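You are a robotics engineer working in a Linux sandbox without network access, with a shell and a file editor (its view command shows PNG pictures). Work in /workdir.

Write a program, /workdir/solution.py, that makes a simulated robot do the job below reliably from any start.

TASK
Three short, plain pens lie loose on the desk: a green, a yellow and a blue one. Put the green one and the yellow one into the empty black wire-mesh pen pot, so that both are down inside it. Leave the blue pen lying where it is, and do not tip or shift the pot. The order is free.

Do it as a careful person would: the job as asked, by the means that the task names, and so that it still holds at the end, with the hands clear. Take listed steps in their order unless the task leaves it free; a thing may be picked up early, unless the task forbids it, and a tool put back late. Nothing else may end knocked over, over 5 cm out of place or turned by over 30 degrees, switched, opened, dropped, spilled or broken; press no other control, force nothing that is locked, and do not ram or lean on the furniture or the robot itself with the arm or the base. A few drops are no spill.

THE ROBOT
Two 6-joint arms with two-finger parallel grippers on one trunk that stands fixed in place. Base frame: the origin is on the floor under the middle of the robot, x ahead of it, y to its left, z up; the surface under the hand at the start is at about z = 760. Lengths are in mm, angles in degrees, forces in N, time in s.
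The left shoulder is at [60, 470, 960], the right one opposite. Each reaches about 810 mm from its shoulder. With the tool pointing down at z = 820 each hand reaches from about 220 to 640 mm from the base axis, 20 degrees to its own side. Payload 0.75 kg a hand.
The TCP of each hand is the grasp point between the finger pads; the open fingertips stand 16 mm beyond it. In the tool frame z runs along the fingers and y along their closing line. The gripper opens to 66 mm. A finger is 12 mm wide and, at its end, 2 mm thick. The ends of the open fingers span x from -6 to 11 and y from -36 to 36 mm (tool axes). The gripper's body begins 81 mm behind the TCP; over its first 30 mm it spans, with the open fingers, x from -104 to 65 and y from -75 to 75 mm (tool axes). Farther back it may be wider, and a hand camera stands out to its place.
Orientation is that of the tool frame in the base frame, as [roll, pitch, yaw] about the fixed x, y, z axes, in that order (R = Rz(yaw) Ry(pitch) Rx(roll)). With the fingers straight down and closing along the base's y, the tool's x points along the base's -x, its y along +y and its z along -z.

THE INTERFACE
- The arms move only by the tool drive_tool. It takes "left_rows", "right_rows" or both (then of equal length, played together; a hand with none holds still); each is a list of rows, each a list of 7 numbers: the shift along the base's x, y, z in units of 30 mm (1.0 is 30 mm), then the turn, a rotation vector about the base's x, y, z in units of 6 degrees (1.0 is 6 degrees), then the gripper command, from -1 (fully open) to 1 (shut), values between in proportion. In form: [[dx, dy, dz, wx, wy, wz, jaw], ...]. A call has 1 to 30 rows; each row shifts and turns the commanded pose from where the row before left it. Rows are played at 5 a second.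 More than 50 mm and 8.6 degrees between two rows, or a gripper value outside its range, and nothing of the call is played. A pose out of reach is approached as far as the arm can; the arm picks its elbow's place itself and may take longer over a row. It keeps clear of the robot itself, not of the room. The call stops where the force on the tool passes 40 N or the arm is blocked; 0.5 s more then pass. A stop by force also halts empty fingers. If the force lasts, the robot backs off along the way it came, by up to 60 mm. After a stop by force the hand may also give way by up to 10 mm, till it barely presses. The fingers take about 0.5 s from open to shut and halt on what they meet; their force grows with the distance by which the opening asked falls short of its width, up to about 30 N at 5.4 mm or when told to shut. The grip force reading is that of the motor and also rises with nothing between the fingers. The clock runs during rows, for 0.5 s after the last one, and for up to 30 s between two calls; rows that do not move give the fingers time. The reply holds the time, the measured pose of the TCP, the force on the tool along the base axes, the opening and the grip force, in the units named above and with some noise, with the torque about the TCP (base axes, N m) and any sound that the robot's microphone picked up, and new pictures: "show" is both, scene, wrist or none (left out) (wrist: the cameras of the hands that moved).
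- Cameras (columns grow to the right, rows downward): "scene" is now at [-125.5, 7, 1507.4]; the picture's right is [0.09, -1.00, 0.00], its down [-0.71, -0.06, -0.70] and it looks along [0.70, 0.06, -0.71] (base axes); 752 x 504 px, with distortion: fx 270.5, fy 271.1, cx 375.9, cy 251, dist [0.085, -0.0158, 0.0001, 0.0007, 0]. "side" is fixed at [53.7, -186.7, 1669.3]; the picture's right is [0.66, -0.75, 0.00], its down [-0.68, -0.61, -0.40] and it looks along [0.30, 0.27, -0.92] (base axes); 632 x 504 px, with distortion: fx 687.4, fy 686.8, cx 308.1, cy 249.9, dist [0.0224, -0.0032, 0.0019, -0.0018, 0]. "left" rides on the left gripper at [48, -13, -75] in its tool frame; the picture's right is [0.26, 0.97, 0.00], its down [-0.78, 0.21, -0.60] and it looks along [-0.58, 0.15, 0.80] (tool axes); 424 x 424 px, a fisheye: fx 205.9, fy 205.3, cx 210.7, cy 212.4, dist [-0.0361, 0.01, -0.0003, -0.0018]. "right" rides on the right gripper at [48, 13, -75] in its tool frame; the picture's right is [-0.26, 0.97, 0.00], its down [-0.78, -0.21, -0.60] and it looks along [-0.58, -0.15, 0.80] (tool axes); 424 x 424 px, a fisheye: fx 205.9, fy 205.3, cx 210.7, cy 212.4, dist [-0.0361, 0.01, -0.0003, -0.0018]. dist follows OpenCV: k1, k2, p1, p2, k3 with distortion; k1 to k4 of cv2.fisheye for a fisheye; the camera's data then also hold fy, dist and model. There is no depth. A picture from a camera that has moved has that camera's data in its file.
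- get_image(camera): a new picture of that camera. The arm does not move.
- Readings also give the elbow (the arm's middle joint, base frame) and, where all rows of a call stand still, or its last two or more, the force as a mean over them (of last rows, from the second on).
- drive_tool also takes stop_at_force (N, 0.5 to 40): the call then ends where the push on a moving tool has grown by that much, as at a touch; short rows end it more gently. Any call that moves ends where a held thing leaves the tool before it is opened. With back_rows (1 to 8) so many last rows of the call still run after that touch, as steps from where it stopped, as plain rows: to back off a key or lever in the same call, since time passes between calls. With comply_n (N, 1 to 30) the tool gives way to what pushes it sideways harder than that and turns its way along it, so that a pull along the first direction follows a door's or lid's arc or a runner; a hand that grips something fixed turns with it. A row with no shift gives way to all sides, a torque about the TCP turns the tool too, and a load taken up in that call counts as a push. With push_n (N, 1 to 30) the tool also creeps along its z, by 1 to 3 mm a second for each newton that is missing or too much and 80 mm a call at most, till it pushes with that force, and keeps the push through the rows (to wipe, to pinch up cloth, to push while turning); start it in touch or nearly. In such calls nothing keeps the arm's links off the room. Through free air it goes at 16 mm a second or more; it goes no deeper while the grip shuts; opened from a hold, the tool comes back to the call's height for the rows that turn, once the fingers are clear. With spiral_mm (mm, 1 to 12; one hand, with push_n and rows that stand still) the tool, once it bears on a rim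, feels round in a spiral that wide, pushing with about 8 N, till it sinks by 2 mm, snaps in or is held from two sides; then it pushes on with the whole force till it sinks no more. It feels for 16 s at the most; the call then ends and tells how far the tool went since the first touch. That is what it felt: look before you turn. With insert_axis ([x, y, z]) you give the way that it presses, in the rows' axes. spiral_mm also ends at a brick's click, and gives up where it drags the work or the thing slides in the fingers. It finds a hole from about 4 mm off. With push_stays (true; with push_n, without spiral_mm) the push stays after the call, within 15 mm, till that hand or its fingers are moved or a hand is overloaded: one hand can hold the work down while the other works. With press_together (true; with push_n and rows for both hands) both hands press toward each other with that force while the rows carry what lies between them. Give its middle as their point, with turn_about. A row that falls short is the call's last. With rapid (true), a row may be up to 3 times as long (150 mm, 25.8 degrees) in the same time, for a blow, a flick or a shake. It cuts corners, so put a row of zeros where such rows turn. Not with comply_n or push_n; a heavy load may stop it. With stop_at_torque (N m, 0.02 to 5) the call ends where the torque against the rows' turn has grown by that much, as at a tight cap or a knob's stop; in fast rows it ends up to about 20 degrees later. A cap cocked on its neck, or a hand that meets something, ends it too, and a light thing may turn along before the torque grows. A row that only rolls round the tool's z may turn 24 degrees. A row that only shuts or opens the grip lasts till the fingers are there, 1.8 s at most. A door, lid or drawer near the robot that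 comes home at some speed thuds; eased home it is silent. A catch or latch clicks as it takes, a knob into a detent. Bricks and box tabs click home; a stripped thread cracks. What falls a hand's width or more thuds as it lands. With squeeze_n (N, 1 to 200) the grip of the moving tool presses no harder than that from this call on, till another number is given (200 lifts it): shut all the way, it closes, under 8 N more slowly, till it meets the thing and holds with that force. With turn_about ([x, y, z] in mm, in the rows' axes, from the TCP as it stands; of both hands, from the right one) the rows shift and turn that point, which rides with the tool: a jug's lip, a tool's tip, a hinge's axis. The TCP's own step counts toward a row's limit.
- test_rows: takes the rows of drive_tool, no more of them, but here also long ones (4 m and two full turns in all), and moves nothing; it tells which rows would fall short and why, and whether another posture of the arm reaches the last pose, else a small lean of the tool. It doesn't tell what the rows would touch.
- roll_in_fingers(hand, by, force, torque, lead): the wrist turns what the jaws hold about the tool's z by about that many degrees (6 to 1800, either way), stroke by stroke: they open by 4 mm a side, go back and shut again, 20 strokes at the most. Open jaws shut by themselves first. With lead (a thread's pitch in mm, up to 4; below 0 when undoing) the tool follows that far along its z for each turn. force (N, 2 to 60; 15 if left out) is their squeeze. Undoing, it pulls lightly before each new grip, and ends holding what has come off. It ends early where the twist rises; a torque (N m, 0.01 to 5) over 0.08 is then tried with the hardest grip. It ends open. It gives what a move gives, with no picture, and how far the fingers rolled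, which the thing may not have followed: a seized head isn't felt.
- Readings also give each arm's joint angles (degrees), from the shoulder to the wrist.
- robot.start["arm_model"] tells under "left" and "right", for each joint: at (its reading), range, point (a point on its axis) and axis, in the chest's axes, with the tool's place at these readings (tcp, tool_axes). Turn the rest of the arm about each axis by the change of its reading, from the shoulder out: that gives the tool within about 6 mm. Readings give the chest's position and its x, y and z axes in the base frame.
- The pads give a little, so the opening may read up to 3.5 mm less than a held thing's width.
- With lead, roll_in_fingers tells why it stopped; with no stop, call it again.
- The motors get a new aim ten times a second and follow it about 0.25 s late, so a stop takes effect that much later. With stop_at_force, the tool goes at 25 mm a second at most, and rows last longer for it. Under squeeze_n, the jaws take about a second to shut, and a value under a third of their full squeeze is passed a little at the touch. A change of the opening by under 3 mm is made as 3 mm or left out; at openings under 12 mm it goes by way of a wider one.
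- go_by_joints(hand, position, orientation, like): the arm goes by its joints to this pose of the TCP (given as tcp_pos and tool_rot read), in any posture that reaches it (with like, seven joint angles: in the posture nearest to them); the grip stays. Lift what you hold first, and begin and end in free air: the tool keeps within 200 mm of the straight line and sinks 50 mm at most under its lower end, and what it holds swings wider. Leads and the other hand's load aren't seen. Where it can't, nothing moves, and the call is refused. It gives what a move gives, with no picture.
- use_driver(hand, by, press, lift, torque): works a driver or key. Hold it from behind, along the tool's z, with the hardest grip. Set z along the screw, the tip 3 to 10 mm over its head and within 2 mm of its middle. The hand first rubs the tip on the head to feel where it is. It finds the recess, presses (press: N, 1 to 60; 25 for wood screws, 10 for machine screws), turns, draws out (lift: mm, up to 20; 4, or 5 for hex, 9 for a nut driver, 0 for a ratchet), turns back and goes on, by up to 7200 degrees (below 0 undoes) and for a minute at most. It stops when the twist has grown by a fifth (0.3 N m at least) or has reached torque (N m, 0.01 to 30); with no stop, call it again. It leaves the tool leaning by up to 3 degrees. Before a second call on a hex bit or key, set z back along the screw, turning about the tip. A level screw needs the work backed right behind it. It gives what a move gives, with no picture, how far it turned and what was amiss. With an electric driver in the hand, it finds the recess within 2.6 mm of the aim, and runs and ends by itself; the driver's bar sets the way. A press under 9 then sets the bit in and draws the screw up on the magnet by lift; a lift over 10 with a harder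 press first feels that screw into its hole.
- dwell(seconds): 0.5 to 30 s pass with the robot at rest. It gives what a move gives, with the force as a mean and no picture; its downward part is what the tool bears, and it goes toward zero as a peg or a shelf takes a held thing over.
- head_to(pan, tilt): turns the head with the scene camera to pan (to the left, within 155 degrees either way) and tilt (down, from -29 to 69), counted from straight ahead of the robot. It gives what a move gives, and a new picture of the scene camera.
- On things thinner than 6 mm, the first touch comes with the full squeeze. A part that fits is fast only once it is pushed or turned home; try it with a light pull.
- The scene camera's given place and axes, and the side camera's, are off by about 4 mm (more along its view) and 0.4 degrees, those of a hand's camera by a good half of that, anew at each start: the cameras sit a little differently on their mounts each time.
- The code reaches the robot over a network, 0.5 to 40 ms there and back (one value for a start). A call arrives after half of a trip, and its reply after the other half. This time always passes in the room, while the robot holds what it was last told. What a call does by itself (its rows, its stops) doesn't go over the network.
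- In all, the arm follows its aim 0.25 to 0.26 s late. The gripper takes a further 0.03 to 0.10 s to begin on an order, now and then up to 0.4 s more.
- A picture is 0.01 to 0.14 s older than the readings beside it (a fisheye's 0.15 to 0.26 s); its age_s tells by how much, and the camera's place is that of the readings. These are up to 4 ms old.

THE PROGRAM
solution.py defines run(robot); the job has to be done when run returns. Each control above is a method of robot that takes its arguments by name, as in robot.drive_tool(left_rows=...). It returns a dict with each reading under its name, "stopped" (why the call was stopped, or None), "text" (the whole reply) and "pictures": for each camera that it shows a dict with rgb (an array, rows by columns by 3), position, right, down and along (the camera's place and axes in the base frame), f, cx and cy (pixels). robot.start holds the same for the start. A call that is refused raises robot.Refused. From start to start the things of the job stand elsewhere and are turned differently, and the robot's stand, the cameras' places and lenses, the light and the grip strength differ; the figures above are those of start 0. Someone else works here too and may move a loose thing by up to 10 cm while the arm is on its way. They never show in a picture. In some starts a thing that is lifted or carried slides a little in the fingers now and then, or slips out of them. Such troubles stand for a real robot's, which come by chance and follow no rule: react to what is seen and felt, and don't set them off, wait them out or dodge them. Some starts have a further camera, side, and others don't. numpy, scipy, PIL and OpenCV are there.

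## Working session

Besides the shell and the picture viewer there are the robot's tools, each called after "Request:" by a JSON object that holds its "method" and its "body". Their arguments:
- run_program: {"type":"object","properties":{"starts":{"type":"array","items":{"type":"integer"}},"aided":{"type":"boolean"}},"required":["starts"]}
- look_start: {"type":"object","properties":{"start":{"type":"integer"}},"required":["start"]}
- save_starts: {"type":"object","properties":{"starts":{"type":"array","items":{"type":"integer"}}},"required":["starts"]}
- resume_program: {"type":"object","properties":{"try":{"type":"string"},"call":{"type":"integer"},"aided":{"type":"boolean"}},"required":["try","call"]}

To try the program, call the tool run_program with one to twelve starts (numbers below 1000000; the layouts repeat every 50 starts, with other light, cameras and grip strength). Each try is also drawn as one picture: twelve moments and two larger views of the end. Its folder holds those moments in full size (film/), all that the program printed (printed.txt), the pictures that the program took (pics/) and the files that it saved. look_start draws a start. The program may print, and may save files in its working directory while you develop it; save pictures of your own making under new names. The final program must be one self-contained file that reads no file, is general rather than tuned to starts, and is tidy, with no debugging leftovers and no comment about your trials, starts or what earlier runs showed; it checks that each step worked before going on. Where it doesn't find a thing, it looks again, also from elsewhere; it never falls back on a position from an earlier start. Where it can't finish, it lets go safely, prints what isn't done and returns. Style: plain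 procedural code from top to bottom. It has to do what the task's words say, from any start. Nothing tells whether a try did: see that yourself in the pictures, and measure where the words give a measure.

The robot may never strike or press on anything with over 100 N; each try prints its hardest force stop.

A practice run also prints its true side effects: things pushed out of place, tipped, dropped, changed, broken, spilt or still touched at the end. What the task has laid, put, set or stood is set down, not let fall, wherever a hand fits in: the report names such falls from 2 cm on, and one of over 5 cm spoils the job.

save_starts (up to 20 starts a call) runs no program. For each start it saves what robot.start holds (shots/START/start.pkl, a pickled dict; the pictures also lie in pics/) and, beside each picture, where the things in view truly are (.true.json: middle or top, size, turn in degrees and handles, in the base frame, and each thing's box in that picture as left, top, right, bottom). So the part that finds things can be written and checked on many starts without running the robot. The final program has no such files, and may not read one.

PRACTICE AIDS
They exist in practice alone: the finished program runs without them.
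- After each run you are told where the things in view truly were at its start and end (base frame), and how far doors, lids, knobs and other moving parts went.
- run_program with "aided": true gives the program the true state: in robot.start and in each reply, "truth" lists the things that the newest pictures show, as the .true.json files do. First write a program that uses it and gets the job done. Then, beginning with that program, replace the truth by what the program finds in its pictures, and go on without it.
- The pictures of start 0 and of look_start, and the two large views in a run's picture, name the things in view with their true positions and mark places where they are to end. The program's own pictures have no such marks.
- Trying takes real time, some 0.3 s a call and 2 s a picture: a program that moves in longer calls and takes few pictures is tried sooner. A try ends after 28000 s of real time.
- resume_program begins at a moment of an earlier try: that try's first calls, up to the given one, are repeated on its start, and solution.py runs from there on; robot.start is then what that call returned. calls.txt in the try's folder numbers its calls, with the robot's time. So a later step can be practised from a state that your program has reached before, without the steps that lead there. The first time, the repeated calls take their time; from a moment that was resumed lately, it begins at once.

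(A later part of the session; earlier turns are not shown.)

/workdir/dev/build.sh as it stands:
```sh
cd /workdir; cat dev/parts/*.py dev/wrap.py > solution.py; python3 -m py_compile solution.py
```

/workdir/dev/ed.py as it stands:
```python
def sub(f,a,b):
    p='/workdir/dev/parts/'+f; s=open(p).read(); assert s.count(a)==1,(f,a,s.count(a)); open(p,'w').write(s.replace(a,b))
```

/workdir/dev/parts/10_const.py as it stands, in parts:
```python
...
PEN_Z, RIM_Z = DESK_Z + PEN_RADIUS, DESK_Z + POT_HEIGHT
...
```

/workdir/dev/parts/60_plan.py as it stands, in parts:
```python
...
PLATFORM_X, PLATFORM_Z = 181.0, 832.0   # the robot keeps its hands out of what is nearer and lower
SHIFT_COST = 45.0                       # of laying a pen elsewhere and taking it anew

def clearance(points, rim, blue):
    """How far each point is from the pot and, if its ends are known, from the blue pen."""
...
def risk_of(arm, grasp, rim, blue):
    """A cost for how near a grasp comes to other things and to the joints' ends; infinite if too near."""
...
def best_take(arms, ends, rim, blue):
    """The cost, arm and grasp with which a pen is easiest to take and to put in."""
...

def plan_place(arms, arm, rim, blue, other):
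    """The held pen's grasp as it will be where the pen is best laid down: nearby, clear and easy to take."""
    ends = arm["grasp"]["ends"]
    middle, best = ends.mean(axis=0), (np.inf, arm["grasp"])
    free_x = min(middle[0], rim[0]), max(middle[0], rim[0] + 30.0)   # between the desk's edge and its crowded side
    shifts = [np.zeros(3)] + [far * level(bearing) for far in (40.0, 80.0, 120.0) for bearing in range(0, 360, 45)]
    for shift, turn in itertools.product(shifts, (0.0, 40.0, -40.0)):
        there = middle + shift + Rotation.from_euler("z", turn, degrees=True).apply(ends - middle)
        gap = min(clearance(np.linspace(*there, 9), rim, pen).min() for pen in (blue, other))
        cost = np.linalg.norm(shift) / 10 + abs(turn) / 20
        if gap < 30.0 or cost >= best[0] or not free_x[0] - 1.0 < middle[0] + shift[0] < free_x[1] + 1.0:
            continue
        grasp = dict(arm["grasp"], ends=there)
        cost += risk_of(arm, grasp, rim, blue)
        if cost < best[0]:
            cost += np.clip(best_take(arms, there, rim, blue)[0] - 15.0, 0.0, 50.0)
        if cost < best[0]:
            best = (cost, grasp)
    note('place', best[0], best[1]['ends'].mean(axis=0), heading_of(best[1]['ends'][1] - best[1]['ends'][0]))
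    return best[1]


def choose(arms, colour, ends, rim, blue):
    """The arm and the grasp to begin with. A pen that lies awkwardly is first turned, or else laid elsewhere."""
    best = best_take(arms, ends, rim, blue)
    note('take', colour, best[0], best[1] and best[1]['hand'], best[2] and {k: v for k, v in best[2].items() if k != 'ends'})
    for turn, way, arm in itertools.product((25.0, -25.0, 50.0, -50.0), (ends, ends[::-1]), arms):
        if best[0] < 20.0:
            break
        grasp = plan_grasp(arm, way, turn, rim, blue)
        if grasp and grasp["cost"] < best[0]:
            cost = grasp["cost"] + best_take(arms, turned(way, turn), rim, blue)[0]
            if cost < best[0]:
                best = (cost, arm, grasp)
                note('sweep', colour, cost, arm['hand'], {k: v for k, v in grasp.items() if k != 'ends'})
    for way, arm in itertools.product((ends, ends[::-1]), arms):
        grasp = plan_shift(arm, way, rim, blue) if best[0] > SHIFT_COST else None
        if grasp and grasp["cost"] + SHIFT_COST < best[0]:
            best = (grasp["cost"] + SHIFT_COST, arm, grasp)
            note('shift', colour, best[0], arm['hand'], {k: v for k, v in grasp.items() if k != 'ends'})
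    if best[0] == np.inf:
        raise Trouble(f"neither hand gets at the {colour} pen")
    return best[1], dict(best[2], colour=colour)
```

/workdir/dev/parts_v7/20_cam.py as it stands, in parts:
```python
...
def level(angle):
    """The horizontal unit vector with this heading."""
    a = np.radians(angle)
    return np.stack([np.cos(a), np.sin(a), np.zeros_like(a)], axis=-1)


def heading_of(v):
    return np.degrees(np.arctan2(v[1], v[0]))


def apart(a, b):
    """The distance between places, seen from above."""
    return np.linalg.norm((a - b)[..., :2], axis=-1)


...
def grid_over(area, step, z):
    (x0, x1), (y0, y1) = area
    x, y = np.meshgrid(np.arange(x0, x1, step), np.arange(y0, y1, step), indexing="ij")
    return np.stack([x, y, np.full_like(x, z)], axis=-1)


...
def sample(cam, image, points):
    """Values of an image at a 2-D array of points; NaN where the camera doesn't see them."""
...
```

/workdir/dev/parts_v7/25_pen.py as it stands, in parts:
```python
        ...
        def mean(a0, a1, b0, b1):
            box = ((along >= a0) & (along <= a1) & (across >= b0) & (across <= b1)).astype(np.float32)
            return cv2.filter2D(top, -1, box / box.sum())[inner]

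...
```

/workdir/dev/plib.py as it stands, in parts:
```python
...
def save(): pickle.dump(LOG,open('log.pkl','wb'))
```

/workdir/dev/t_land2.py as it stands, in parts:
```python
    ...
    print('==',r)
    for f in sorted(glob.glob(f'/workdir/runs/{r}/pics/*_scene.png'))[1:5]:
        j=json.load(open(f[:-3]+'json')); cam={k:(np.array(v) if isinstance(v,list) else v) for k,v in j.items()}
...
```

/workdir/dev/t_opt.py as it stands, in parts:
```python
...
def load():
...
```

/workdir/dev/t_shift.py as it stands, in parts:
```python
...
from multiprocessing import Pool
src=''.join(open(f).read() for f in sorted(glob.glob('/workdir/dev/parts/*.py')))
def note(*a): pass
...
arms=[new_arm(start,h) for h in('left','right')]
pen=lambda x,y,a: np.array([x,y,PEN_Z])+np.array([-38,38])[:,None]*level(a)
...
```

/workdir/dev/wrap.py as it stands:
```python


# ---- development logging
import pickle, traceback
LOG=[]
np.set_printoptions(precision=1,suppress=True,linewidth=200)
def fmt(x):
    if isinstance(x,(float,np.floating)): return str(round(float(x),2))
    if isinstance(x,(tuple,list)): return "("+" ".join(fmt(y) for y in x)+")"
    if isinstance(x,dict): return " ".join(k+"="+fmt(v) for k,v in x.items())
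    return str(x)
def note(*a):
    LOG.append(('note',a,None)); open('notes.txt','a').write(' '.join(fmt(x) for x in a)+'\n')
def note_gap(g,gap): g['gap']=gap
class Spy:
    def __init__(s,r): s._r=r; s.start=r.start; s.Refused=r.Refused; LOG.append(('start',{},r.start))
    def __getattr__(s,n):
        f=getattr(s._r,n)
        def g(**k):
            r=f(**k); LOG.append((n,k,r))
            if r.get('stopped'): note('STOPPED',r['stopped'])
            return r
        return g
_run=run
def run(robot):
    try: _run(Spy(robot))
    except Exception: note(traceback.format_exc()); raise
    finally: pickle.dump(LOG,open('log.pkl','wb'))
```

```bash
cd /workdir && python3 - <<'E'
s=open('dev/parts/60_plan.py').read()
a=s.index('def plan_place'); b=s.index('def choose')
s=s[:a]+'''def plan_place(arms, arm, rim, blue, other):
    """The held pen's grasp as it will be at a place beside the pot that is clear and where it is easy to take."""
    best, half = (np.inf, arm["grasp"]), apart(*arm["grasp"]["ends"]) / 2
    for aside, heading in itertools.product((130.0, -130.0, 100.0, -100.0, 170.0, -170.0), range(0, 360, 30)):
        ends = np.array([rim[0], rim[1] + aside, PEN_Z]) + np.outer([-half, half], level(heading))
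        grasp = dict(arm["grasp"], ends=ends)
        gap = min(clearance(np.linspace(*ends, 9), rim, pen).min() for pen in (blue, other))
        cost = max(50.0 - gap, 0.0) / 2 + risk_of(arm, grasp, rim, blue)
        if gap > 20.0 and cost < best[0]:
            cost += np.clip(best_take(arms, ends, rim, blue)[0] - 15.0, 0.0, SHIFT_COST)
            if cost < best[0]:
                best = (cost, grasp)
    note('place', best[0], best[1]['ends'].mean(axis=0), heading_of(best[1]['ends'][1] - best[1]['ends'][0]))
    return best[1]


'''+s[b:]
open('dev/parts/60_plan.py','w').write(s)
E
cat > dev/t_place2.py <<'E'
import sys
exec(open('/workdir/dev/t_shift.py').read().split("if __name__")[0])
def one(a):
    px,oy,dx,dy,h,tilt=a; rim=np.array([px+dx,oy+dy,RIM_Z]); blue=pen(px,oy+220,-20.); arm=arms[h]
    other=pen(px,oy-120,20.) if h==0 else pen(px,oy+120,-20.)
    out=[]
    for o in (None,other):
        g={'ends':pen(0,0,0.),'turn':0.,'shift':True,'tilt':tilt,'yaw':0.,'roll':0.,'inset':45.}
        arm['grasp']=g; t=time.time(); e=plan_place(arms,arm,rim,blue,o)['ends']; arm['grasp']=None
        out.append('NONE' if abs(e.mean(0)[0])<1 else '%4d/%4d c%.0f %.0fs'%(e.mean(0)[1]-rim[1],heading_of(e[1]-e[0]),best_take(arms,e,rim,blue)[0],time.time()-t))
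    return out
if __name__=='__main__':
  with Pool() as p:
    A=[(px,oy,dx,dy,h,12.) for h in (0,1) for px,oy in ((400,-50),(450,-50),(450,50)) for dy in (58,0,-58) for dx in (-82,0)]
    for a,o in zip(A,p.map(one,A)): print(a,*o,sep=' | ')
E
OMP_NUM_THREADS=1 OPENBLAS_NUM_THREADS=1 timeout 570 sh -c 'python3 dev/t_place.py 0 1; python3 dev/t_place2.py'
```

```text
Counter({('ok', 3): 1})
0 pot [356.  54.] pen [361. 198.] 121 potgap 74 bluegap 17 lS:12/0/0 i55 g16 c53 -> [361. 198.]->[356. 184.] -59->-59 1s -> l32/0/0 i9 g8 c33
(400, -50, -82, 58, 0, 12.0) |  130/ -90 c14 3s |  130/ -90 c14 3s
(400, -50, 0, 58, 0, 12.0) |  130/ -30 c56 1s |  130/ -30 c56 1s
(400, -50, -82, 0, 0, 12.0) |  130/ -90 c16 3s |  130/ -90 c16 3s
(400, -50, 0, 0, 0, 12.0) |  130/ -30 c17 1s |  130/ -30 c17 1s
(400, -50, -82, -58, 0, 12.0) |  170/ -90 c22 4s |  170/ -90 c22 4s
(400, -50, 0, -58, 0, 12.0) |  170/   0 c11 2s |  170/   0 c11 2s
(450, -50, -82, 58, 0, 12.0) |  130/ -59 c11 2s |  130/ -59 c11 2s
(450, -50, 0, 58, 0, 12.0) | NONE | NONE
(450, -50, -82, 0, 0, 12.0) |  170/  29 c12 3s |  170/  29 c12 3s
(450, -50, 0, 0, 0, 12.0) |  130/ -30 c18 1s |  130/ -30 c18 1s
(450, -50, -82, -58, 0, 12.0) |  170/  29 c12 3s |  170/  29 c12 3s
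(450, -50, 0, -58, 0, 12.0) |  170/   0 c15 1s |  170/   0 c15 1s
(450, 50, -82, 58, 0, 12.0) |  130/ -60 c10 2s |  130/ -60 c10 2s
(450, 50, 0, 58, 0, 12.0) | NONE | NONE
(450, 50, -82, 0, 0, 12.0) |  170/ -59 c10 3s |  170/ -59 c10 3s
(450, 50, 0, 0, 0, 12.0) |  130/ -59 c11 1s |  130/ -59 c11 1s
(450, 50, -82, -58, 0, 12.0) |  170/  29 c18 3s |  170/  29 c18 3s
(450, 50, 0, -58, 0, 12.0) |  170/   0 c16 2s |  170/   0 c16 2s
(400, -50, -82, 58, 1, 12.0) | -130/  90 c14 3s | -130/  90 c14 3s
(400, -50, 0, 58, 1, 12.0) | -170/   0 c11 1s | -170/   0 c11 1s
(400, -50, -82, 0, 1, 12.0) | -170/  59 c15 4s | -170/  59 c15 4s
(400, -50, 0, 0, 1, 12.0) | -170/   0 c9 2s | -170/   0 c9 2s
(400, -50, -82, -58, 1, 12.0) | -130/  60 c15 3s | -130/  60 c15 3s
(400, -50, 0, -58, 1, 12.0) | -170/   0 c10 1s | -170/   0 c10 1s
(450, -50, -82, 58, 1, 12.0) | -170/ -30 c18 4s | -170/ -30 c18 4s
(450, -50, 0, 58, 1, 12.0) | -170/   0 c16 2s | -170/   0 c16 2s
(450, -50, -82, 0, 1, 12.0) | -170/  59 c10 2s | -170/  59 c10 2s
(450, -50, 0, 0, 1, 12.0) | -170/   0 c11 1s | -170/   0 c11 1s
(450, -50, -82, -58, 1, 12.0) | -130/  60 c10 2s | -130/  60 c10 2s
(450, -50, 0, -58, 1, 12.0) | -170/   0 c9 1s | -170/   0 c9 1s
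(450, 50, -82, 58, 1, 12.0) | -170/ -30 c12 3s | -170/ -30 c12 3s
(450, 50, 0, 58, 1, 12.0) | -170/   0 c15 1s | -170/   0 c15 1s
(450, 50, -82, 0, 1, 12.0) | -170/ -30 c12 4s | -170/ -30 c12 4s
(450, 50, 0, 0, 1, 12.0) | -170/   0 c17 2s | -170/   0 c17 2s
(450, 50, -82, -58, 1, 12.0) | -170/  59 c10 2s | -170/  59 c10 2s
(450, 50, 0, -58, 1, 12.0) | -170/   0 c14 1s | -170/   0 c14 1s
```

```bash
cd /workdir && cat > dev/t_top.py <<'E'
import glob,json,numpy as np,sys
from PIL import Image
src=''.join(open(f).read() for f in sorted(glob.glob('/workdir/dev/parts/*.py')))
def note(*a): pass
exec(src)
T=[]
for r in '044_start1025 044_start1017 036_start32'.split():
    f=sorted(glob.glob(f'/workdir/runs/{r}/pics/*_scene.png'))[1]
    j=json.load(open(f[:-3]+'json')); cam={k:(np.array(v) if isinstance(v,list) else v) for k,v in j.items()}
    rgb=np.array(Image.open(f).convert('RGB')).astype(np.float32)
    g=grid_over(((150,650),(-450,450)),2.,760.)
    im=np.nan_to_num(sample(cam,rgb,g))[::-1,::-1]; im=(255*(im/255)**0.7).astype(np.uint8).copy()
    for x in (200,250,300,350,400,450,500):
        cv2.line(im,(0,int((650-x)/2)),(25,int((650-x)/2)),(255,255,0)); cv2.putText(im,str(x),(27,int((650-x)/2)+3),0,0.35,(255,255,0))
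    T.append(im)
Image.fromarray(np.vstack(T)).resize((675,1125)).save('/workdir/dev/top.png')
E
python3 dev/t_top.py
```

```text
(no output)
```

View /workdir/dev/top.png

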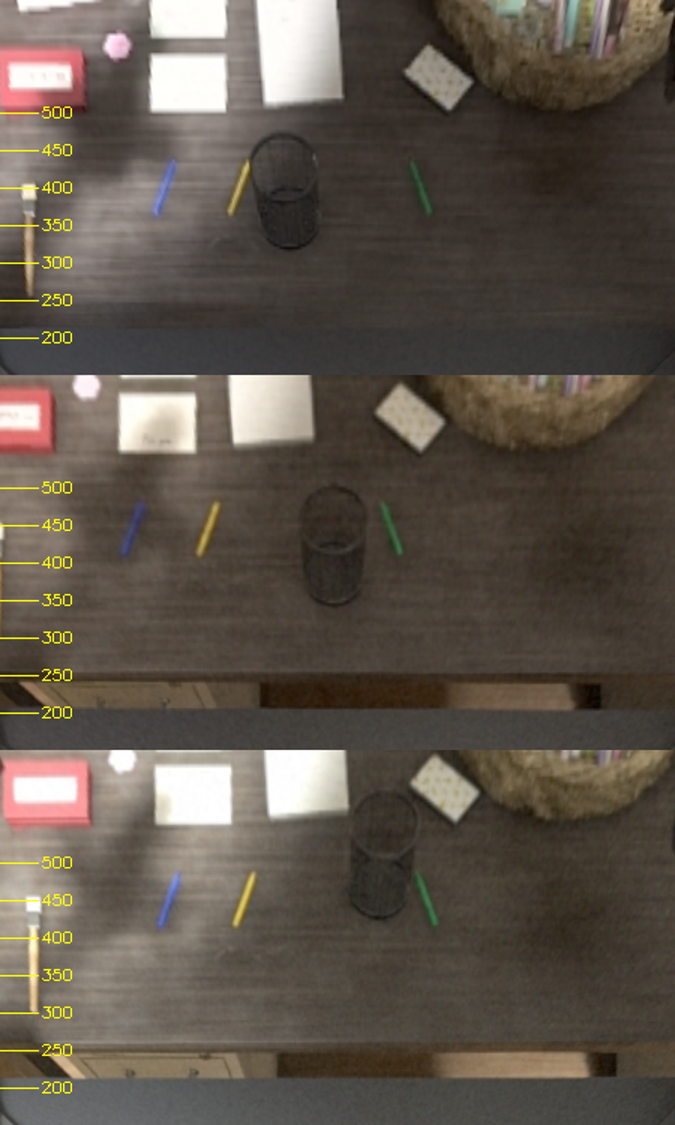

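```bash
cd /workdir && python3 - <<'E'
exec(open('dev/ed.py').read())
sub('60_plan.py','''    for aside, heading in itertools.product((130.0, -130.0, 100.0, -100.0, 170.0, -170.0), range(0, 360, 30)):
        ends = np.array([rim[0], rim[1] + aside, PEN_Z]) + np.outer([-half, half], level(heading))
''','''    for aside, x, heading in itertools.product((130.0, -130.0, 170.0, -170.0), FREE_ROWS, range(0, 360, 30)):
        ends = np.array([x, rim[1] + aside, PEN_Z]) + np.outer([-half, half], level(heading))
''')
sub('60_plan.py','''SHIFT_COST = 45.0 ''','''FREE_ROWS = (380.0, 330.0)              # x of places well between the desk's edge and its crowded side
SHIFT_COST = 45.0 ''')
E
OMP_NUM_THREADS=1 OPENBLAS_NUM_THREADS=1 timeout 570 sh -c 'python3 dev/t_place.py 0 1; python3 dev/t_place2.py' | cut -c1-150
```

```text
Counter({('ok', 3): 1})
0 pot [356.  54.] pen [361. 198.] 121 potgap 74 bluegap 17 lS:12/0/0 i55 g16 c53 -> [361. 198.]->[330. 184.] -59->-59 4s -> l38/-10/-8 i9 g25 c14
(400, -50, -82, 58, 0, 12.0) |  130/ -90 c19 3s |  130/ -90 c19 3s
(400, -50, 0, 58, 0, 12.0) |  130/ -90 c20 3s |  130/ -90 c20 3s
(400, -50, -82, 0, 0, 12.0) |  130/ -30 c12 2s |  130/ -30 c12 2s
(400, -50, 0, 0, 0, 12.0) |  130/ -30 c18 3s |  130/ -30 c18 3s
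(400, -50, -82, -58, 0, 12.0) |  170/ -30 c17 4s |  170/ -30 c17 4s
(400, -50, 0, -58, 0, 12.0) |  170/  29 c10 5s |  170/  29 c10 5s
(450, -50, -82, 58, 0, 12.0) |  130/ -59 c10 4s |  130/ -59 c10 4s
(450, -50, 0, 58, 0, 12.0) |  170/  59 c16 4s |  170/  59 c16 4s
(450, -50, -82, 0, 0, 12.0) |  130/ -30 c15 4s |  130/ -30 c15 4s
(450, -50, 0, 0, 0, 12.0) |  130/  29 c12 1s |  130/  29 c12 1s
(450, -50, -82, -58, 0, 12.0) |  170/  29 c10 5s |  170/  29 c10 5s
(450, -50, 0, -58, 0, 12.0) |  170/  29 c10 5s |  170/  29 c10 5s
(450, 50, -82, 58, 0, 12.0) |  130/ -60 c14 3s |  130/ -60 c14 3s
(450, 50, 0, 58, 0, 12.0) |  130/ -60 c14 4s |  130/ -60 c14 4s
(450, 50, -82, 0, 0, 12.0) |  170/ -59 c10 4s |  170/ -59 c10 4s
(450, 50, 0, 0, 0, 12.0) |  130/  29 c12 1s |  130/  29 c12 1s
(450, 50, -82, -58, 0, 12.0) |  170/  29 c16 5s |  170/  29 c16 5s
(450, 50, 0, -58, 0, 12.0) |  130/  29 c16 4s |  130/  29 c16 4s
(400, -50, -82, 58, 1, 12.0) | -130/  29 c13 3s | -130/  29 c13 3s
(400, -50, 0, 58, 1, 12.0) | -170/ -30 c13 3s | -170/ -30 c13 3s
(400, -50, -82, 0, 1, 12.0) | -170/  59 c10 3s | -170/  59 c10 3s
(400, -50, 0, 0, 1, 12.0) | -170/ -30 c10 3s | -170/ -30 c10 3s
(400, -50, -82, -58, 1, 12.0) | -130/  60 c10 3s | -130/  60 c10 3s
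(400, -50, 0, -58, 1, 12.0) | -170/ -30 c10 3s | -170/ -30 c10 3s
(450, -50, -82, 58, 1, 12.0) | -170/ -30 c16 4s | -170/ -30 c16 4s
(450, -50, 0, 58, 1, 12.0) | -130/ -30 c16 4s | -130/ -30 c16 4s
(450, -50, -82, 0, 1, 12.0) | -170/ -30 c16 4s | -170/ -30 c16 4s
(450, -50, 0, 0, 1, 12.0) | -130/ -30 c12 2s | -130/ -30 c12 2s
(450, -50, -82, -58, 1, 12.0) | -170/ -30 c16 3s | -170/ -30 c16 4s
(450, -50, 0, -58, 1, 12.0) | -130/ -30 c10 2s | -130/ -30 c10 2s
(450, 50, -82, 58, 1, 12.0) | -170/ -30 c10 4s | -170/ -30 c10 4s
(450, 50, 0, 58, 1, 12.0) | -170/ -30 c10 6s | -170/ -30 c10 5s
(450, 50, -82, 0, 1, 12.0) | -170/ -30 c11 3s | -170/ -30 c11 3s
(450, 50, 0, 0, 1, 12.0) | -130/ -30 c12 1s | -130/ -30 c12 1s
(450, 50, -82, -58, 1, 12.0) | -170/ -30 c16 5s | -170/ -30 c16 4s
(450, 50, 0, -58, 1, 12.0) | -130/ -30 c15 4s | -130/ -30 c15 4s
```

```bash
cd /workdir && cat > dev/force.py <<'E'


# ---- development: take the shift path first for each pen
_choose, _plan_shift, _done, _rng = choose, plan_shift, set(), np.random.default_rng()
_want = {}
def plan_shift(arm, ends, rim, blue):
    if not _want: return _plan_shift(arm, ends, rim, blue)
    best = None
    for inset, tilt, roll in itertools.product((25.0, 15.0, 35.0, 45.0, 55.0), (12.0, 24.0, 0.0), (0.0, -8.0, 8.0)):
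        grasp = {"ends": ends, "turn": 0.0, "shift": True, "tilt": tilt, "yaw": 0.0, "roll": roll, "inset": inset}
        cost = abs(inset - _want['inset']) + abs(tilt - _want['tilt']) + (roll / 4) ** 2 + risk_of(arm, grasp, rim, blue)
        if cost < (best["cost"] if best else np.inf):
            best = dict(grasp, cost=cost)
    return best
def choose(arms, colour, ends, rim, blue):
    _want.clear()
    if colour not in _done:
        _done.add(colour)
        _want.update(inset=_rng.choice([55., 55., 45., 35., 25., 15.]), tilt=_rng.choice([12., 12., 24., 0.]))
        G = [(g['cost'], i, g) for i, a in enumerate(arms) for w in (ends, ends[::-1]) for g in [plan_shift(a, w, rim, blue)] if g]
        if G:
            c, i, g = min(G, key=lambda t: t[0]); note('FORCED', colour, {k: v for k, v in g.items() if k != 'ends'})
            return arms[i], dict(g, colour=colour)
        _want.clear()
    return _choose(arms, colour, ends, rim, blue)
E
sh dev/build.sh && cat dev/force.py >> solution.py && python3 -m py_compile solution.py
```

```text
(no output)
```

Request:
{"method": "run_program", "body": {"starts": [25,17,0,12], "aided": true}}

```text
start 25: the program ran to its end; ended at 738 s after 356 calls; force stops 0; side effects: none; picture: runs/045_start25/film.png
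truly, at the start (base frame, mm): green mini pen middle [400.0, -120.0, 763.0], turned -70.0 degrees; pen pot middle [356.0, 54.0, 809.0], turned -172.0 degrees; yellow mini pen middle [400.0, 120.0, 763.0], turned -110.0 degrees; blue mini pen middle [400.0, 220.0, 763.0], turned -110.0 degrees; paste brush middle [323.0, 400.0, 765.0], turned -90.0 degrees; cream note card middle [540.0, 190.0, 761.0], turned -90.0 degrees; ink pad lid middle [534.0, 380.0, 775.0], turned to -0.0 degrees (shut 0.0, open 178.0); ink pad middle [534.0, 380.0, 767.0], turned -90.0 degrees; paper flower middle [590.0, 285.0, 760.0], turned -80.0 degrees; green note card middle [640.0, 190.0, 761.0], turned -90.0 degrees; order pad middle [585.0, 40.0, 764.0], turned -86.0 degrees; rubber stamp middle [550.0, 490.0, 799.0], turned -90.0 degrees; floral pocket mirror middle [541.0, -145.0, 765.0], turned -130.0 degrees; pink card offcut middle [660.0, 365.0, 760.0], turned -82.0 degrees
truly, at the end (base frame, mm): green mini pen middle [356.0, 53.0, 783.0], turned 125.0 degrees; pen pot middle [356.0, 54.0, 809.0], turned -172.0 degrees; yellow mini pen middle [352.0, 48.0, 787.0], turned -122.0 degrees; paste brush middle [323.0, 400.0, 765.0], turned -90.0 degrees; blue mini pen middle [401.0, 223.0, 763.0], turned -107.0 degrees; ink pad lid middle [534.0, 380.0, 775.0], turned to -0.0 degrees (shut 0.0, open 178.0); ink pad middle [534.0, 380.0, 767.0], turned -90.0 degrees; rubber stamp middle [550.0, 490.0, 799.0], turned -90.0 degrees; long marker cap middle [571.0, -368.0, 775.0], turned 83.0 degrees; lemon print bag clip lever middle [577.0, -268.0, 781.0], turned to -0.0 degrees (shut 0.0, open 20.0); grey floral bag clip lever middle [569.0, -232.0, 781.0], turned to -0.0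 degrees (shut 0.0, open 20.0); paper flower middle [590.0, 285.0, 760.0], turned -80.0 degrees; lemon print bag clip middle [580.0, -267.0, 775.0], turned -69.0 degrees; cream note card middle [570.0, 205.0, 761.0], turned -89.0 degrees; lilac crystal pen middle [605.0, -352.0, 774.0], turned 85.0 degrees; floral pocket mirror middle [541.0, -145.0, 765.0], turned -130.0 degrees
truly, parts that move: ink pad lid turns from 0 (shut) to 178 (open) degrees: -0 at the start, -0 to -0 on the way, -0 at the end; lemon print bag clip lever turns from 0 (shut) to 20 (open) degrees: -0 at the start, -0 to -0 on the way, -0 at the end; grey floral bag clip lever turns from 0 (shut) to 20 (open) degrees: -0 at the start, -0 to -0 on the way, -0 at the end; correction tape supply reel turns from 0 (shut) to 360 (open) degrees: -0 at the start, -0 to -0 on the way, -0 at the end; top left drawer cabinet drawer slides from 0 (shut) to 315 (open) mm: 0 at the start, 0 to 0 on the way, 0 at the end
Looking again: the left arm stopped: stopped in row 9 (left hand): the held thing left the tool; the commanded pose is now the measured one.
Done: the green and the yellow pen are in the pot.

start 17: the program ran to its end; ended at 344 s after 182 calls; force stops 0; side effects: none; picture: runs/045_start17/film.png
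truly, at the start (base frame, mm): green mini pen middle [450.0, -70.0, 763.0], turned -70.0 degrees; pen pot middle [387.0, 5.0, 809.0], turned 21.0 degrees; yellow mini pen middle [450.0, 170.0, 763.0], turned -110.0 degrees; blue mini pen middle [450.0, 270.0, 763.0], turned -110.0 degrees; cream note card middle [590.0, 240.0, 761.0], turned -90.0 degrees; order pad middle [635.0, 90.0, 764.0], turned -86.0 degrees; paste brush middle [373.0, 450.0, 765.0], turned -90.0 degrees; floral pocket mirror middle [591.0, -95.0, 765.0], turned -130.0 degrees
truly, at the end (base frame, mm): green mini pen middle [387.0, 5.0, 783.0], turned 145.0 degrees; pen pot middle [387.0, 5.0, 809.0], turned 21.0 degrees; yellow mini pen middle [379.0, 0.0, 786.0], turned 36.0 degrees; paste brush middle [373.0, 450.0, 765.0], turned -90.0 degrees; blue mini pen middle [450.0, 270.0, 763.0], turned -110.0 degrees; ink pad lid middle [584.0, 430.0, 775.0], turned to -0.0 degrees (shut 0.0, open 178.0); ink pad middle [584.0, 430.0, 767.0], turned -90.0 degrees; cream note card middle [590.0, 240.0, 761.0], turned -90.0 degrees; lemon print bag clip lever middle [627.0, -218.0, 781.0], turned to -0.0 degrees (shut 0.0, open 20.0); grey floral bag clip lever middle [620.0, -182.0, 781.0], turned to -0.0 degrees (shut 0.0, open 20.0); lilac crystal pen middle [655.0, -302.0, 774.0], turned 85.0 degrees; paper flower middle [640.0, 335.0, 760.0], turned -80.0 degrees; white pencil middle [675.0, -313.0, 774.0], turned 83.0 degrees; rubber stamp middle [600.0, 540.0, 799.0], turned -90.0 degrees; teal highlighter middle [679.0, -270.0, 776.0], turned 82.0 degrees; floral click pen middle [666.0, -256.0, 774.0], turned 85.0 degrees
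truly, parts that move: ink pad lid turns from 0 (shut) to 178 (open) degrees: -0 at the start, -0 to -0 on the way, -0 at the end; lemon print bag clip lever turns from 0 (shut) to 20 (open) degrees: -0 at the start, -0 to -0 on the way, -0 at the end; correction tape supply reel turns from 0 (shut) to 360 (open) degrees: -0 at the start, -0 to -0 on the way, -0 at the end; grey floral bag clip lever turns from 0 (shut) to 20 (open) degrees: -0 at the start, -0 to -0 on the way, -0 at the end; top left drawer cabinet drawer slides from 0 (shut) to 315 (open) mm: 0 at the start, 0 to 0 on the way, 0 at the end; correction tape takeup reel turns from 0 (shut) to 360 (open) degrees: -0 at the start, -0 to -0 on the way, -0 at the end
Done: the green and the yellow pen are in the pot.

start 0: the program ran to its end; ended at 291 s after 157 calls; force stops 0; side effects: none; picture: runs/045_start0/film.png
truly, at the start (base frame, mm): green mini pen middle [400.0, -120.0, 763.0], turned -70.0 degrees; pen pot middle [356.0, 36.0, 809.0], turned -93.0 degrees; yellow mini pen middle [400.0, 120.0, 763.0], turned -110.0 degrees; blue mini pen middle [400.0, 220.0, 763.0], turned -110.0 degrees; floral pocket mirror middle [541.0, -145.0, 765.0], turned -130.0 degrees; cream note card middle [540.0, 190.0, 761.0], turned -90.0 degrees; paste brush middle [323.0, 400.0, 765.0], turned -90.0 degrees; lemon print bag clip lever middle [577.0, -268.0, 781.0], turned to -0.0 degrees (shut 0.0, open 20.0); lemon print bag clip middle [580.0, -267.0, 775.0], turned -69.0 degrees; order pad middle [585.0, 40.0, 764.0], turned -86.0 degrees; paper flower middle [590.0, 285.0, 760.0], turned -80.0 degrees; ink pad lid middle [534.0, 380.0, 775.0], turned to -0.0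 degrees (shut 0.0, open 178.0); yellow flower magnet middle [636.0, -226.0, 783.0], turned -90.0 degrees; ink pad middle [534.0, 380.0, 767.0], turned -90.0 degrees; green note card middle [640.0, 190.0, 761.0], turned -90.0 degrees; long marker cap middle [571.0, -368.0, 775.0], turned 83.0 degrees
truly, at the end (base frame, mm): green mini pen middle [356.0, 36.0, 783.0], turned 174.0 degrees; pen pot middle [356.0, 36.0, 809.0], turned -93.0 degrees; yellow mini pen middle [369.0, 16.0, 803.0], turned -39.0 degrees; paste brush middle [323.0, 400.0, 765.0], turned -90.0 degrees; blue mini pen middle [400.0, 220.0, 763.0], turned -110.0 degrees; ink pad lid middle [534.0, 380.0, 775.0], turned to -0.0 degrees (shut 0.0, open 178.0); ink pad middle [534.0, 380.0, 767.0], turned -90.0 degrees; lemon print bag clip lever middle [577.0, -268.0, 781.0], turned to -0.0 degrees (shut 0.0, open 20.0); rubber stamp middle [550.0, 490.0, 799.0], turned -90.0 degrees; grey floral bag clip lever middle [570.0, -232.0, 781.0], turned to -0.0 degrees (shut 0.0, open 20.0); cream note card middle [540.0, 190.0, 761.0], turned -90.0 degrees; lemon print bag clip middle [580.0, -267.0, 775.0], turned -69.0 degrees; paper flower middle [590.0, 285.0, 760.0], turned -80.0 degrees; lilac crystal pen middle [605.0, -352.0, 774.0], turned 85.0 degrees; floral pocket mirror middle [541.0, -145.0, 765.0], turned -130.0 degrees; teal highlighter middle [629.0, -320.0, 776.0], turned 82.0 degrees
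truly, parts that move: lemon print bag clip lever turns from 0 (shut) to 20 (open) degrees: -0 at the start, -0 to -0 on the way, -0 at the end; ink pad lid turns from 0 (shut) to 178 (open) degrees: -0 at the start, -0 to -0 on the way, -0 at the end; grey floral bag clip lever turns from 0 (shut) to 20 (open) degrees: -0 at the start, -0 to -0 on the way, -0 at the end; correction tape supply reel turns from 0 (shut) to 360 (open) degrees: -0 at the start, -0 to -0 on the way, -0 at the end; top left drawer cabinet drawer slides from 0 (shut) to 315 (open) mm: 0 at the start, 0 to 0 on the way, 0 at the end
Done: the green and the yellow pen are in the pot.

start 12: the program ran to its end; ended at 377 s after 206 calls; force stops 0; side effects: none; picture: runs/045_start12/film.png
truly, at the start (base frame, mm): green mini pen middle [450.0, -120.0, 763.0], turned -70.0 degrees; pen pot middle [432.0, -14.0, 809.0], turned -5.0 degrees; yellow mini pen middle [450.0, 120.0, 763.0], turned -110.0 degrees; blue mini pen middle [450.0, 220.0, 763.0], turned -110.0 degrees; floral pocket mirror middle [591.0, -145.0, 765.0], turned -130.0 degrees; cream note card middle [590.0, 190.0, 761.0], turned -90.0 degrees; paste brush middle [373.0, 400.0, 765.0], turned -90.0 degrees; grey floral bag clip lever middle [620.0, -232.0, 781.0], turned to -0.0 degrees (shut 0.0, open 20.0); grey floral bag clip middle [622.0, -230.0, 775.0], turned -55.0 degrees; lemon print bag clip lever middle [627.0, -268.0, 781.0], turned to -0.0 degrees (shut 0.0, open 20.0); order pad middle [635.0, 40.0, 764.0], turned -86.0 degrees; lemon print bag clip middle [630.0, -267.0, 775.0], turned -69.0 degrees; ink pad lid middle [584.0, 380.0, 775.0], turned to -0.0 degrees (shut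 0.0, open 178.0); paper flower middle [640.0, 285.0, 760.0], turned -80.0 degrees
truly, at the end (base frame, mm): green mini pen middle [432.0, -14.0, 783.0], turned 156.0 degrees; pen pot middle [432.0, -14.0, 809.0], turned -5.0 degrees; yellow mini pen middle [426.0, -9.0, 786.0], turned 120.0 degrees; paste brush middle [373.0, 400.0, 765.0], turned -90.0 degrees; blue mini pen middle [450.0, 220.0, 763.0], turned -110.0 degrees; ink pad lid middle [584.0, 380.0, 775.0], turned to -0.0 degrees (shut 0.0, open 178.0); ink pad middle [584.0, 380.0, 767.0], turned -90.0 degrees; long marker cap middle [621.0, -368.0, 775.0], turned 83.0 degrees; lemon print bag clip lever middle [627.0, -268.0, 781.0], turned to -0.0 degrees (shut 0.0, open 20.0); grey floral bag clip lever middle [620.0, -232.0, 781.0], turned to -0.0 degrees (shut 0.0, open 20.0); lemon print bag clip middle [630.0, -267.0, 775.0], turned -69.0 degrees; grey floral bag clip middle [622.0, -230.0, 775.0], turned -55.0 degrees; cream note card middle [590.0, 190.0, 761.0], turned -90.0 degrees; rubber stamp middle [600.0, 490.0, 799.0], turned -90.0 degrees; floral pocket mirror middle [591.0, -145.0, 765.0], turned -130.0 degrees; lilac crystal pen middle [655.0, -352.0, 774.0], turned 85.0 degrees
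truly, parts that move: grey floral bag clip lever turns from 0 (shut) to 20 (open) degrees: -0 at the start, -0 to -0 on the way, -0 at the end; lemon print bag clip lever turns from 0 (shut) to 20 (open) degrees: -0 at the start, -0 to -0 on the way, -0 at the end; ink pad lid turns from 0 (shut) to 178 (open) degrees: -0 at the start, -0 to -0 on the way, -0 at the end; correction tape supply reel turns from 0 (shut) to 360 (open) degrees: -0 at the start, -0 to -0 on the way, -0 at the end; top left drawer cabinet drawer slides from 0 (shut) to 315 (open) mm: 0 at the start, 0 to 0 on the way, 0 at the end
Done: the green and the yellow pen are in the pot.
```

```bash
cd /workdir && for s in 25 17 0 12; do echo == $s; grep -v "^   \|^mount\|^put\|^pick\|^down" runs/045_start$s/notes.txt | cut -c1-170; done; python3 - <<'E'
import pickle,numpy as np
L=pickle.load(open('/workdir/runs/045_start25/log.pkl','rb'))
last={};c=0
for n,k,r in L:
    if n=='note':
        if k[0] in('ROUND','TROUBLE'): print(k)
        continue
    c+=n!='start'
    for t in r.get('truth') or []:
        if t['name'] in('cream note card','blue mini pen','yellow mini pen'):
            p=np.array(t['centre'])
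            if t['name'] in last and np.linalg.norm(p-last[t['name']][0])>0.9 and (t['name']!='yellow mini pen' or p[2]<766): print('call',last[t['name']][1],'->',c,t['name'],last[t['name']][0],p,r['left_tcp_pos'])
            last[t['name']]=(p,c)
E
```

```text
== 25
ROUND 0
FORCED green turn=0.0 shift=True tilt=24.0 yaw=0.0 roll=0.0 inset=35.0 gap=63.67 cost=0.0
again turn=0.0 shift=True tilt=24.0 yaw=0.0 roll=0.0 inset=35.0 gap=64.28 cost=0.0 colour=green
shut [-1.9  5.1 -0.3] 35.0 5.3 (-2.0 -3.5 3.8)
place 0.0 [380.  -86.1 763.5] 30.0
ROUND 1
take yellow inf None None
sweep yellow 122.0 left turn=25.0 shift=False tilt=26.0 yaw=50.0 roll=8.0 inset=23.5 gap=12.09 cost=44.94
sweep yellow 45.22 left turn=-25.0 shift=False tilt=32.0 yaw=-40.0 roll=-8.0 inset=21.0 gap=14.11 cost=23.59
again turn=-25.0 shift=False tilt=32.0 yaw=-40.0 roll=-8.0 inset=21.0 gap=13.89 cost=24.29 colour=yellow
swept [-2.4 -0.5  0.8] (4.1 -6.9 -5.0)
ROUND 2
take green 16.76 right turn=0.0 shift=False tilt=38.0 yaw=10.0 roll=0.0 inset=9.0 gap=22.96 cost=4.74
again turn=0.0 shift=False tilt=38.0 yaw=10.0 roll=0.0 inset=9.0 gap=22.34 cost=4.14 colour=green
shut [-0.7  2.9  3.7] 9.0 5.3 (-3.2 -1.9 3.6)
release heading=-119.53 tilt=20.0 fall=10.48 cost=13.98
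ROUND 3
take yellow 22.85 left turn=0.0 shift=False tilt=32.0 yaw=-10.0 roll=-8.0 inset=9.0 gap=15.98 cost=10.82
again turn=0.0 shift=False tilt=38.0 yaw=10.0 roll=8.0 inset=9.0 gap=16.11 cost=8.58 colour=yellow
shut [ 2.4 -2.  -1.2] 9.0 5.3 (0.0 -1.0 2.0)
STOPPED stopped in row 9 (left hand): the held thing left the tool; the commanded pose is now the measured one
TROUBLE the left arm stopped: stopped in row 9 (left hand): the held thing left the tool; the commanded pose is now the measured one
ROUND 4
take yellow inf None None
sweep yellow 87.66 left turn=25.0 shift=False tilt=12.0 yaw=50.0 roll=8.0 inset=23.5 gap=37.8 cost=17.58
sweep yellow 44.12 left turn=-25.0 shift=False tilt=12.0 yaw=-50.0 roll=-8.0 inset=23.5 gap=12.85 cost=18.68
sweep yellow 38.67 left turn=50.0 shift=False tilt=12.0 yaw=50.0 roll=8.0 inset=23.5 gap=37.8 cost=17.53
sweep yellow 30.51 left turn=-50.0 shift=False tilt=12.0 yaw=-50.0 roll=-8.0 inset=23.5 gap=12.85 cost=20.23
again turn=-50.0 shift=False tilt=12.0 yaw=-50.0 roll=-8.0 inset=23.5 gap=12.08 cost=21.27 colour=yellow
swept [-1.6 -1.4  3.6] (13.4 -9.3 -5.4)
ROUND 5
take yellow inf None None
sweep yellow 88.0 left turn=25.0 shift=False tilt=12.0 yaw=50.0 roll=8.0 inset=23.5 gap=45.8 cost=17.28
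sweep yellow 38.59 left turn=-25.0 shift=False tilt=12.0 yaw=-50.0 roll=-8.0 inset=23.5 gap=20.76 cost=18.78
sweep yellow 38.14 left turn=50.0 shift=False tilt=12.0 yaw=50.0 roll=8.0 inset=23.5 gap=45.8 cost=17.22
sweep yellow 30.75 left turn=-50.0 shift=False tilt=12.0 yaw=-50.0 roll=-8.0 inset=23.5 gap=20.76 cost=20.64
again turn=-50.0 shift=False tilt=12.0 yaw=-50.0 roll=-8.0 inset=23.5 gap=19.78 cost=20.8 colour=yellow
swept [ 1.8 -5.3  3.5] (9.5 -10.1 -6.4)
ROUND 6
take yellow inf None None
sweep yellow 88.93 left turn=25.0 shift=False tilt=12.0 yaw=50.0 roll=8.0 inset=23.5 gap=47.24 cost=17.5
sweep yellow 41.75 left turn=-25.0 shift=False tilt=20.0 yaw=-50.0 roll=-8.0 inset=23.5 gap=23.53 cost=21.16
sweep yellow 38.62 left turn=50.0 shift=False tilt=12.0 yaw=50.0 roll=8.0 inset=23.5 gap=47.24 cost=17.48
sweep yellow 33.68 left turn=-50.0 shift=False tilt=20.0 yaw=-50.0 roll=-8.0 inset=23.5 gap=23.53 cost=23.66
again turn=-50.0 shift=False tilt=20.0 yaw=-50.0 roll=-8.0 inset=23.5 gap=9.0 cost=33.78 colour=yellow
swept [-2.  -0.3  4.4] (10.1 -6.4 -8.2)
ROUND 7
take yellow 34.54 left turn=0.0 shift=False tilt=32.0 yaw=-10.0 roll=8.0 inset=9.0 gap=8.34 cost=22.51
sweep yellow 23.46 left turn=-50.0 shift=False tilt=12.0 yaw=-30.0 roll=0.0 inset=18.5 gap=15.34 cost=14.21
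again turn=-50.0 shift=False tilt=20.0 yaw=-20.0 roll=0.0 inset=16.0 gap=46.83 cost=14.25 colour=yellow
swept [-0.3 -0.5  3.9] (-13.0 4.9 4.6)
ROUND 8
take yellow 10.01 left turn=0.0 shift=False tilt=38.0 yaw=10.0 roll=0.0 inset=9.0 gap=147.23 cost=1.23
again turn=0.0 shift=False tilt=38.0 yaw=0.0 roll=0.0 inset=9.0 gap=32.38 cost=0.32 colour=yellow
shut [ 5.4 -3.8 -1.8] 13.0 5.3 (-1.0 0.7 2.8)
release heading=124.69 tilt=15.0 fall=10.28 cost=10.28
ROUND 9
== 17
ROUND 0
take green inf None None
sweep green 30.89 right turn=25.0 shift=False tilt=26.0 yaw=40.0 roll=0.0 inset=21.0 gap=13.68 cost=16.02
sweep green 28.79 right turn=50.0 shift=False tilt=26.0 yaw=40.0 roll=0.0 inset=21.0 gap=13.68 cost=19.28
again turn=50.0 shift=False tilt=26.0 yaw=40.0 roll=0.0 inset=21.0 gap=13.87 cost=19.09 colour=green
swept [1.1 1.  0.3] (-14.5 -8.1 3.9)
ROUND 1
FORCED yellow turn=0.0 shift=True tilt=12.0 yaw=0.0 roll=0.0 inset=25.0 gap=56.12 cost=0.17
again turn=0.0 shift=True tilt=12.0 yaw=0.0 roll=0.0 inset=25.0 gap=55.67 cost=0.22 colour=yellow
shut [ 0.6 -2.6  0.6] 25.0 5.3 (3.2 -2.5 3.4)
place 0.0 [380.  178.2 763.5] 30.0
ROUND 2
take green 11.33 right turn=0.0 shift=False tilt=38.0 yaw=0.0 roll=0.0 inset=9.0 gap=70.57 cost=1.01
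again turn=0.0 shift=False tilt=38.0 yaw=0.0 roll=0.0 inset=9.0 gap=73.7 cost=0.97 colour=green
shut [3.7 4.4 0.6] 9.0 5.3 (-0.2 0.1 3.7)
release heading=-124.94 tilt=15.0 fall=7.44 cost=8.82
ROUND 3
take yellow 16.43 left turn=0.0 shift=False tilt=32.0 yaw=10.0 roll=0.0 inset=9.0 gap=21.76 cost=4.4
again turn=0.0 shift=False tilt=32.0 yaw=0.0 roll=0.0 inset=9.0 gap=16.64 cost=3.83 colour=yellow
shut [ 2.4 -0.8  2.6] 9.0 5.3 (-1.6 4.7 3.9)
release heading=124.8 tilt=20.0 fall=12.89 cost=12.91
ROUND 4
== 0
ROUND 0
FORCED green turn=0.0 shift=True tilt=24.0 yaw=0.0 roll=0.0 inset=35.0 gap=44.82 cost=0.0
again turn=0.0 shift=True tilt=24.0 yaw=0.0 roll=0.0 inset=35.0 gap=45.49 cost=0.0 colour=green
shut [-1.7  2.3  2.4] 35.0 5.3 (-0.3 -0.6 3.4)
place 1.67 [380.  -95.  763.5] 30.0
ROUND 1
take yellow 17.24 left turn=0.0 shift=False tilt=38.0 yaw=-10.0 roll=8.0 inset=9.0 gap=12.92 cost=8.46
again turn=0.0 shift=False tilt=38.0 yaw=-10.0 roll=8.0 inset=9.0 gap=13.9 cost=7.33 colour=yellow
shut [ 3.1 -3.1 -1.8] 9.0 5.3 (0.4 -0.2 3.3)
release heading=123.91 tilt=20.0 fall=4.0 cost=4.0
ROUND 2
take green 16.41 right turn=0.0 shift=False tilt=32.0 yaw=0.0 roll=0.0 inset=9.0 gap=20.71 cost=3.68
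again turn=0.0 shift=False tilt=32.0 yaw=0.0 roll=0.0 inset=9.0 gap=18.6 cost=4.06 colour=green
shut [ 2.1  4.  -1.2] 9.0 5.3 (-1.9 -4.5 4.4)
release heading=-119.98 tilt=15.0 fall=7.44 cost=9.78
ROUND 3
== 12
ROUND 0
FORCED green turn=0.0 shift=True tilt=12.0 yaw=0.0 roll=8.0 inset=15.0 gap=13.22 cost=21.04
again turn=0.0 shift=True tilt=12.0 yaw=0.0 roll=8.0 inset=15.0 gap=13.65 cost=20.18 colour=green
shut [-3.1  3.   0.3] 15.0 5.3 (-1.9 0.7 5.4)
place 0.0 [ 380.  -156.5  763.5] -30.0
ROUND 1
FORCED yellow turn=0.0 shift=True tilt=12.0 yaw=0.0 roll=0.0 inset=15.0 gap=27.81 cost=0.0
again turn=0.0 shift=True tilt=12.0 yaw=0.0 roll=0.0 inset=15.0 gap=28.98 cost=0.0 colour=yellow
shut [-0.4  1.2 -0.4] 15.0 5.3 (-3.1 6.2 5.5)
place 0.0 [380.  119.1 763.5] 30.0
ROUND 2
take green 11.95 right turn=0.0 shift=False tilt=38.0 yaw=-10.0 roll=0.0 inset=9.0 gap=24.47 cost=1.23
again turn=0.0 shift=False tilt=38.0 yaw=-10.0 roll=0.0 inset=9.0 gap=17.67 cost=1.24 colour=green
shut [1.7 0.3 0.5] 9.0 5.3 (-4.8 -10.8 4.6)
release heading=-129.64 tilt=20.0 fall=10.91 cost=11.83
ROUND 3
take yellow 13.05 right turn=0.0 shift=False tilt=38.0 yaw=0.0 roll=0.0 inset=9.0 gap=18.3 cost=1.24
again turn=0.0 shift=False tilt=38.0 yaw=0.0 roll=0.0 inset=9.0 gap=19.84 cost=0.68 colour=yellow
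shut [ 1.7  5.4 -2. ] 9.0 5.3 (-2.7 -8.3 4.4)
release heading=-129.3 tilt=20.0 fall=10.31 cost=11.1
ROUND 4
('ROUND', 0)
('ROUND', 1)
call 89 -> 90 yellow mini pen [400. 120. 763.] [408. 134. 763.] [392.8, 163.4, 775.1]
call 90 -> 91 yellow mini pen [408. 134. 763.] [408. 135. 763.] [392.3, 165.4, 799.6]
('ROUND', 2)
('ROUND', 3)
call 167 -> 168 yellow mini pen [408. 135. 763.] [411. 139. 763.] [364.0, 151.2, 772.6]
call 170 -> 171 yellow mini pen [409. 143. 790.] [452. 135. 763.] [362.6, 148.4, 968.0]
('TROUBLE', 'the left arm stopped: stopped in row 9 (left hand): the held thing left the tool; the commanded pose is now the measured one')
('ROUND', 4)
call 193 -> 194 yellow mini pen [452. 135. 763.] [453. 135. 763.] [444.3, 135.4, 783.0]
call 194 -> 195 yellow mini pen [453. 135. 763.] [453. 133. 763.] [444.8, 133.3, 783.1]
call 196 -> 197 yellow mini pen [453. 133. 763.] [454. 142. 763.] [459.7, 180.7, 779.6]
('ROUND', 5)
call 219 -> 220 yellow mini pen [454. 142. 763.] [455. 141. 763.] [444.7, 139.1, 783.5]
call 221 -> 222 yellow mini pen [455. 141. 763.] [457. 143. 763.] [463.5, 184.5, 779.5]
('ROUND', 6)
call 248 -> 249 yellow mini pen [457. 143. 763.] [466. 178. 763.] [462.3, 190.6, 779.8]
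('ROUND', 7)
call 280 -> 281 yellow mini pen [466. 178. 763.] [499. 204. 763.] [495.1, 218.9, 779.5]
call 280 -> 281 cream note card [540. 190. 761.] [552. 195. 761.] [495.1, 218.9, 779.5]
call 280 -> 281 blue mini pen [400. 220. 763.] [401. 223. 763.] [495.1, 218.9, 779.5]
('ROUND', 8)
call 330 -> 331 yellow mini pen [499. 204. 763.] [501. 204. 763.] [492.3, 233.3, 771.8]
call 331 -> 332 yellow mini pen [501. 204. 763.] [504. 206. 763.] [492.6, 233.8, 771.8]
call 333 -> 334 yellow mini pen [504. 206. 763.] [505. 206. 763.] [492.2, 233.6, 771.9]
call 333 -> 334 cream note card [552. 195. 761.] [570. 205. 761.] [492.2, 233.6, 771.9]
('ROUND', 9)
```

```bash
cd /workdir && cat > dev/t_sw3.py <<'E'
import glob,pickle,numpy as np,collections,sys
R=collections.defaultdict(list)
for run in sorted(glob.glob('/workdir/runs/0[2-9]*')):
    if int(run.split('/')[-1][:3])<int(sys.argv[1]): continue
    try: L=pickle.load(open(run+'/log.pkl','rb'))
    except Exception: continue
    N=[k for n,k,r in L if n=='note']
    for i,k in enumerate(N):
        if k[0]=='again': g=k[1]
        if k[0]=='swept':
            col=g['colour']
            a=[j for j in N[:i] if j[0]=='   pen' and j[1]==col and j[3]][-1][3]
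            b=[j for j in N[i:] if j[0]=='   pen' and j[1]==col and j[3] and j[3][1]>62]
            if not b: continue
            d=(b[0][3][2]-a[2]+90)%180-90
            R[(abs(g['yaw']),g['tilt'])].append('%d/%d(%.0f)'%(d*np.sign(g['turn']),abs(g['turn']),k[1][2]))
for k in sorted(R): print([int(x) for x in k],*R[k])
E
python3 dev/t_sw3.py 26
```

```text
Traceback (most recent call last):
  File "/workdir/dev/t_sw3.py", line 16, in <module>
    R[(abs(g['yaw']),g['tilt'])].append('%d/%d(%.0f)'%(d*np.sign(g['turn']),abs(g['turn']),k[1][2]))
                                                                 ~^^^^^^^^
KeyError: 'turn'
```

```bash
cd /workdir && sed -i "s/        if k\[0\]=='swept':/        if k[0]=='swept' and 'turn' in g:/" dev/t_sw3.py && python3 dev/t_sw3.py 26; OMP_NUM_THREADS=1 timeout 500 python3 - <<'E'
import sys
exec(open('/workdir/dev/t_shift.py').read().split("if __name__")[0])
import glob,json
def truth(s):
    t=json.load(open(glob.glob(f'/workdir/shots/{s}/pics/*scene*.true.json')[0])); t=t if isinstance(t,list) else t.get('things',t)
    return {o['name']:np.array(o['centre']) for o in t if 'centre' in o}
LAY={}
for s in sorted(int(d.split('/')[-1]) for d in glob.glob('/workdir/shots/*')):
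    T=truth(s); LAY[s%50]=T
print(len(LAY)); pickle.dump(LAY,open('/workdir/dev/lay.pkl','wb'))
E
```

```text
[20, 20] 35/50(4)
[20, 32] 21/25(2)
[30, 32] 22/25(6) 24/25(6)
[40, 26] 42/50(0) 37/50(0) 41/50(0)
[40, 32] 19/25(1) 21/25(1)
[50, 12] 0/50(4) 1/50(4)
[50, 20] 34/50(5) 35/50(3) 32/50(2) 24/50(4)
[50, 26] 18/25(1) 18/25(1)
20
```

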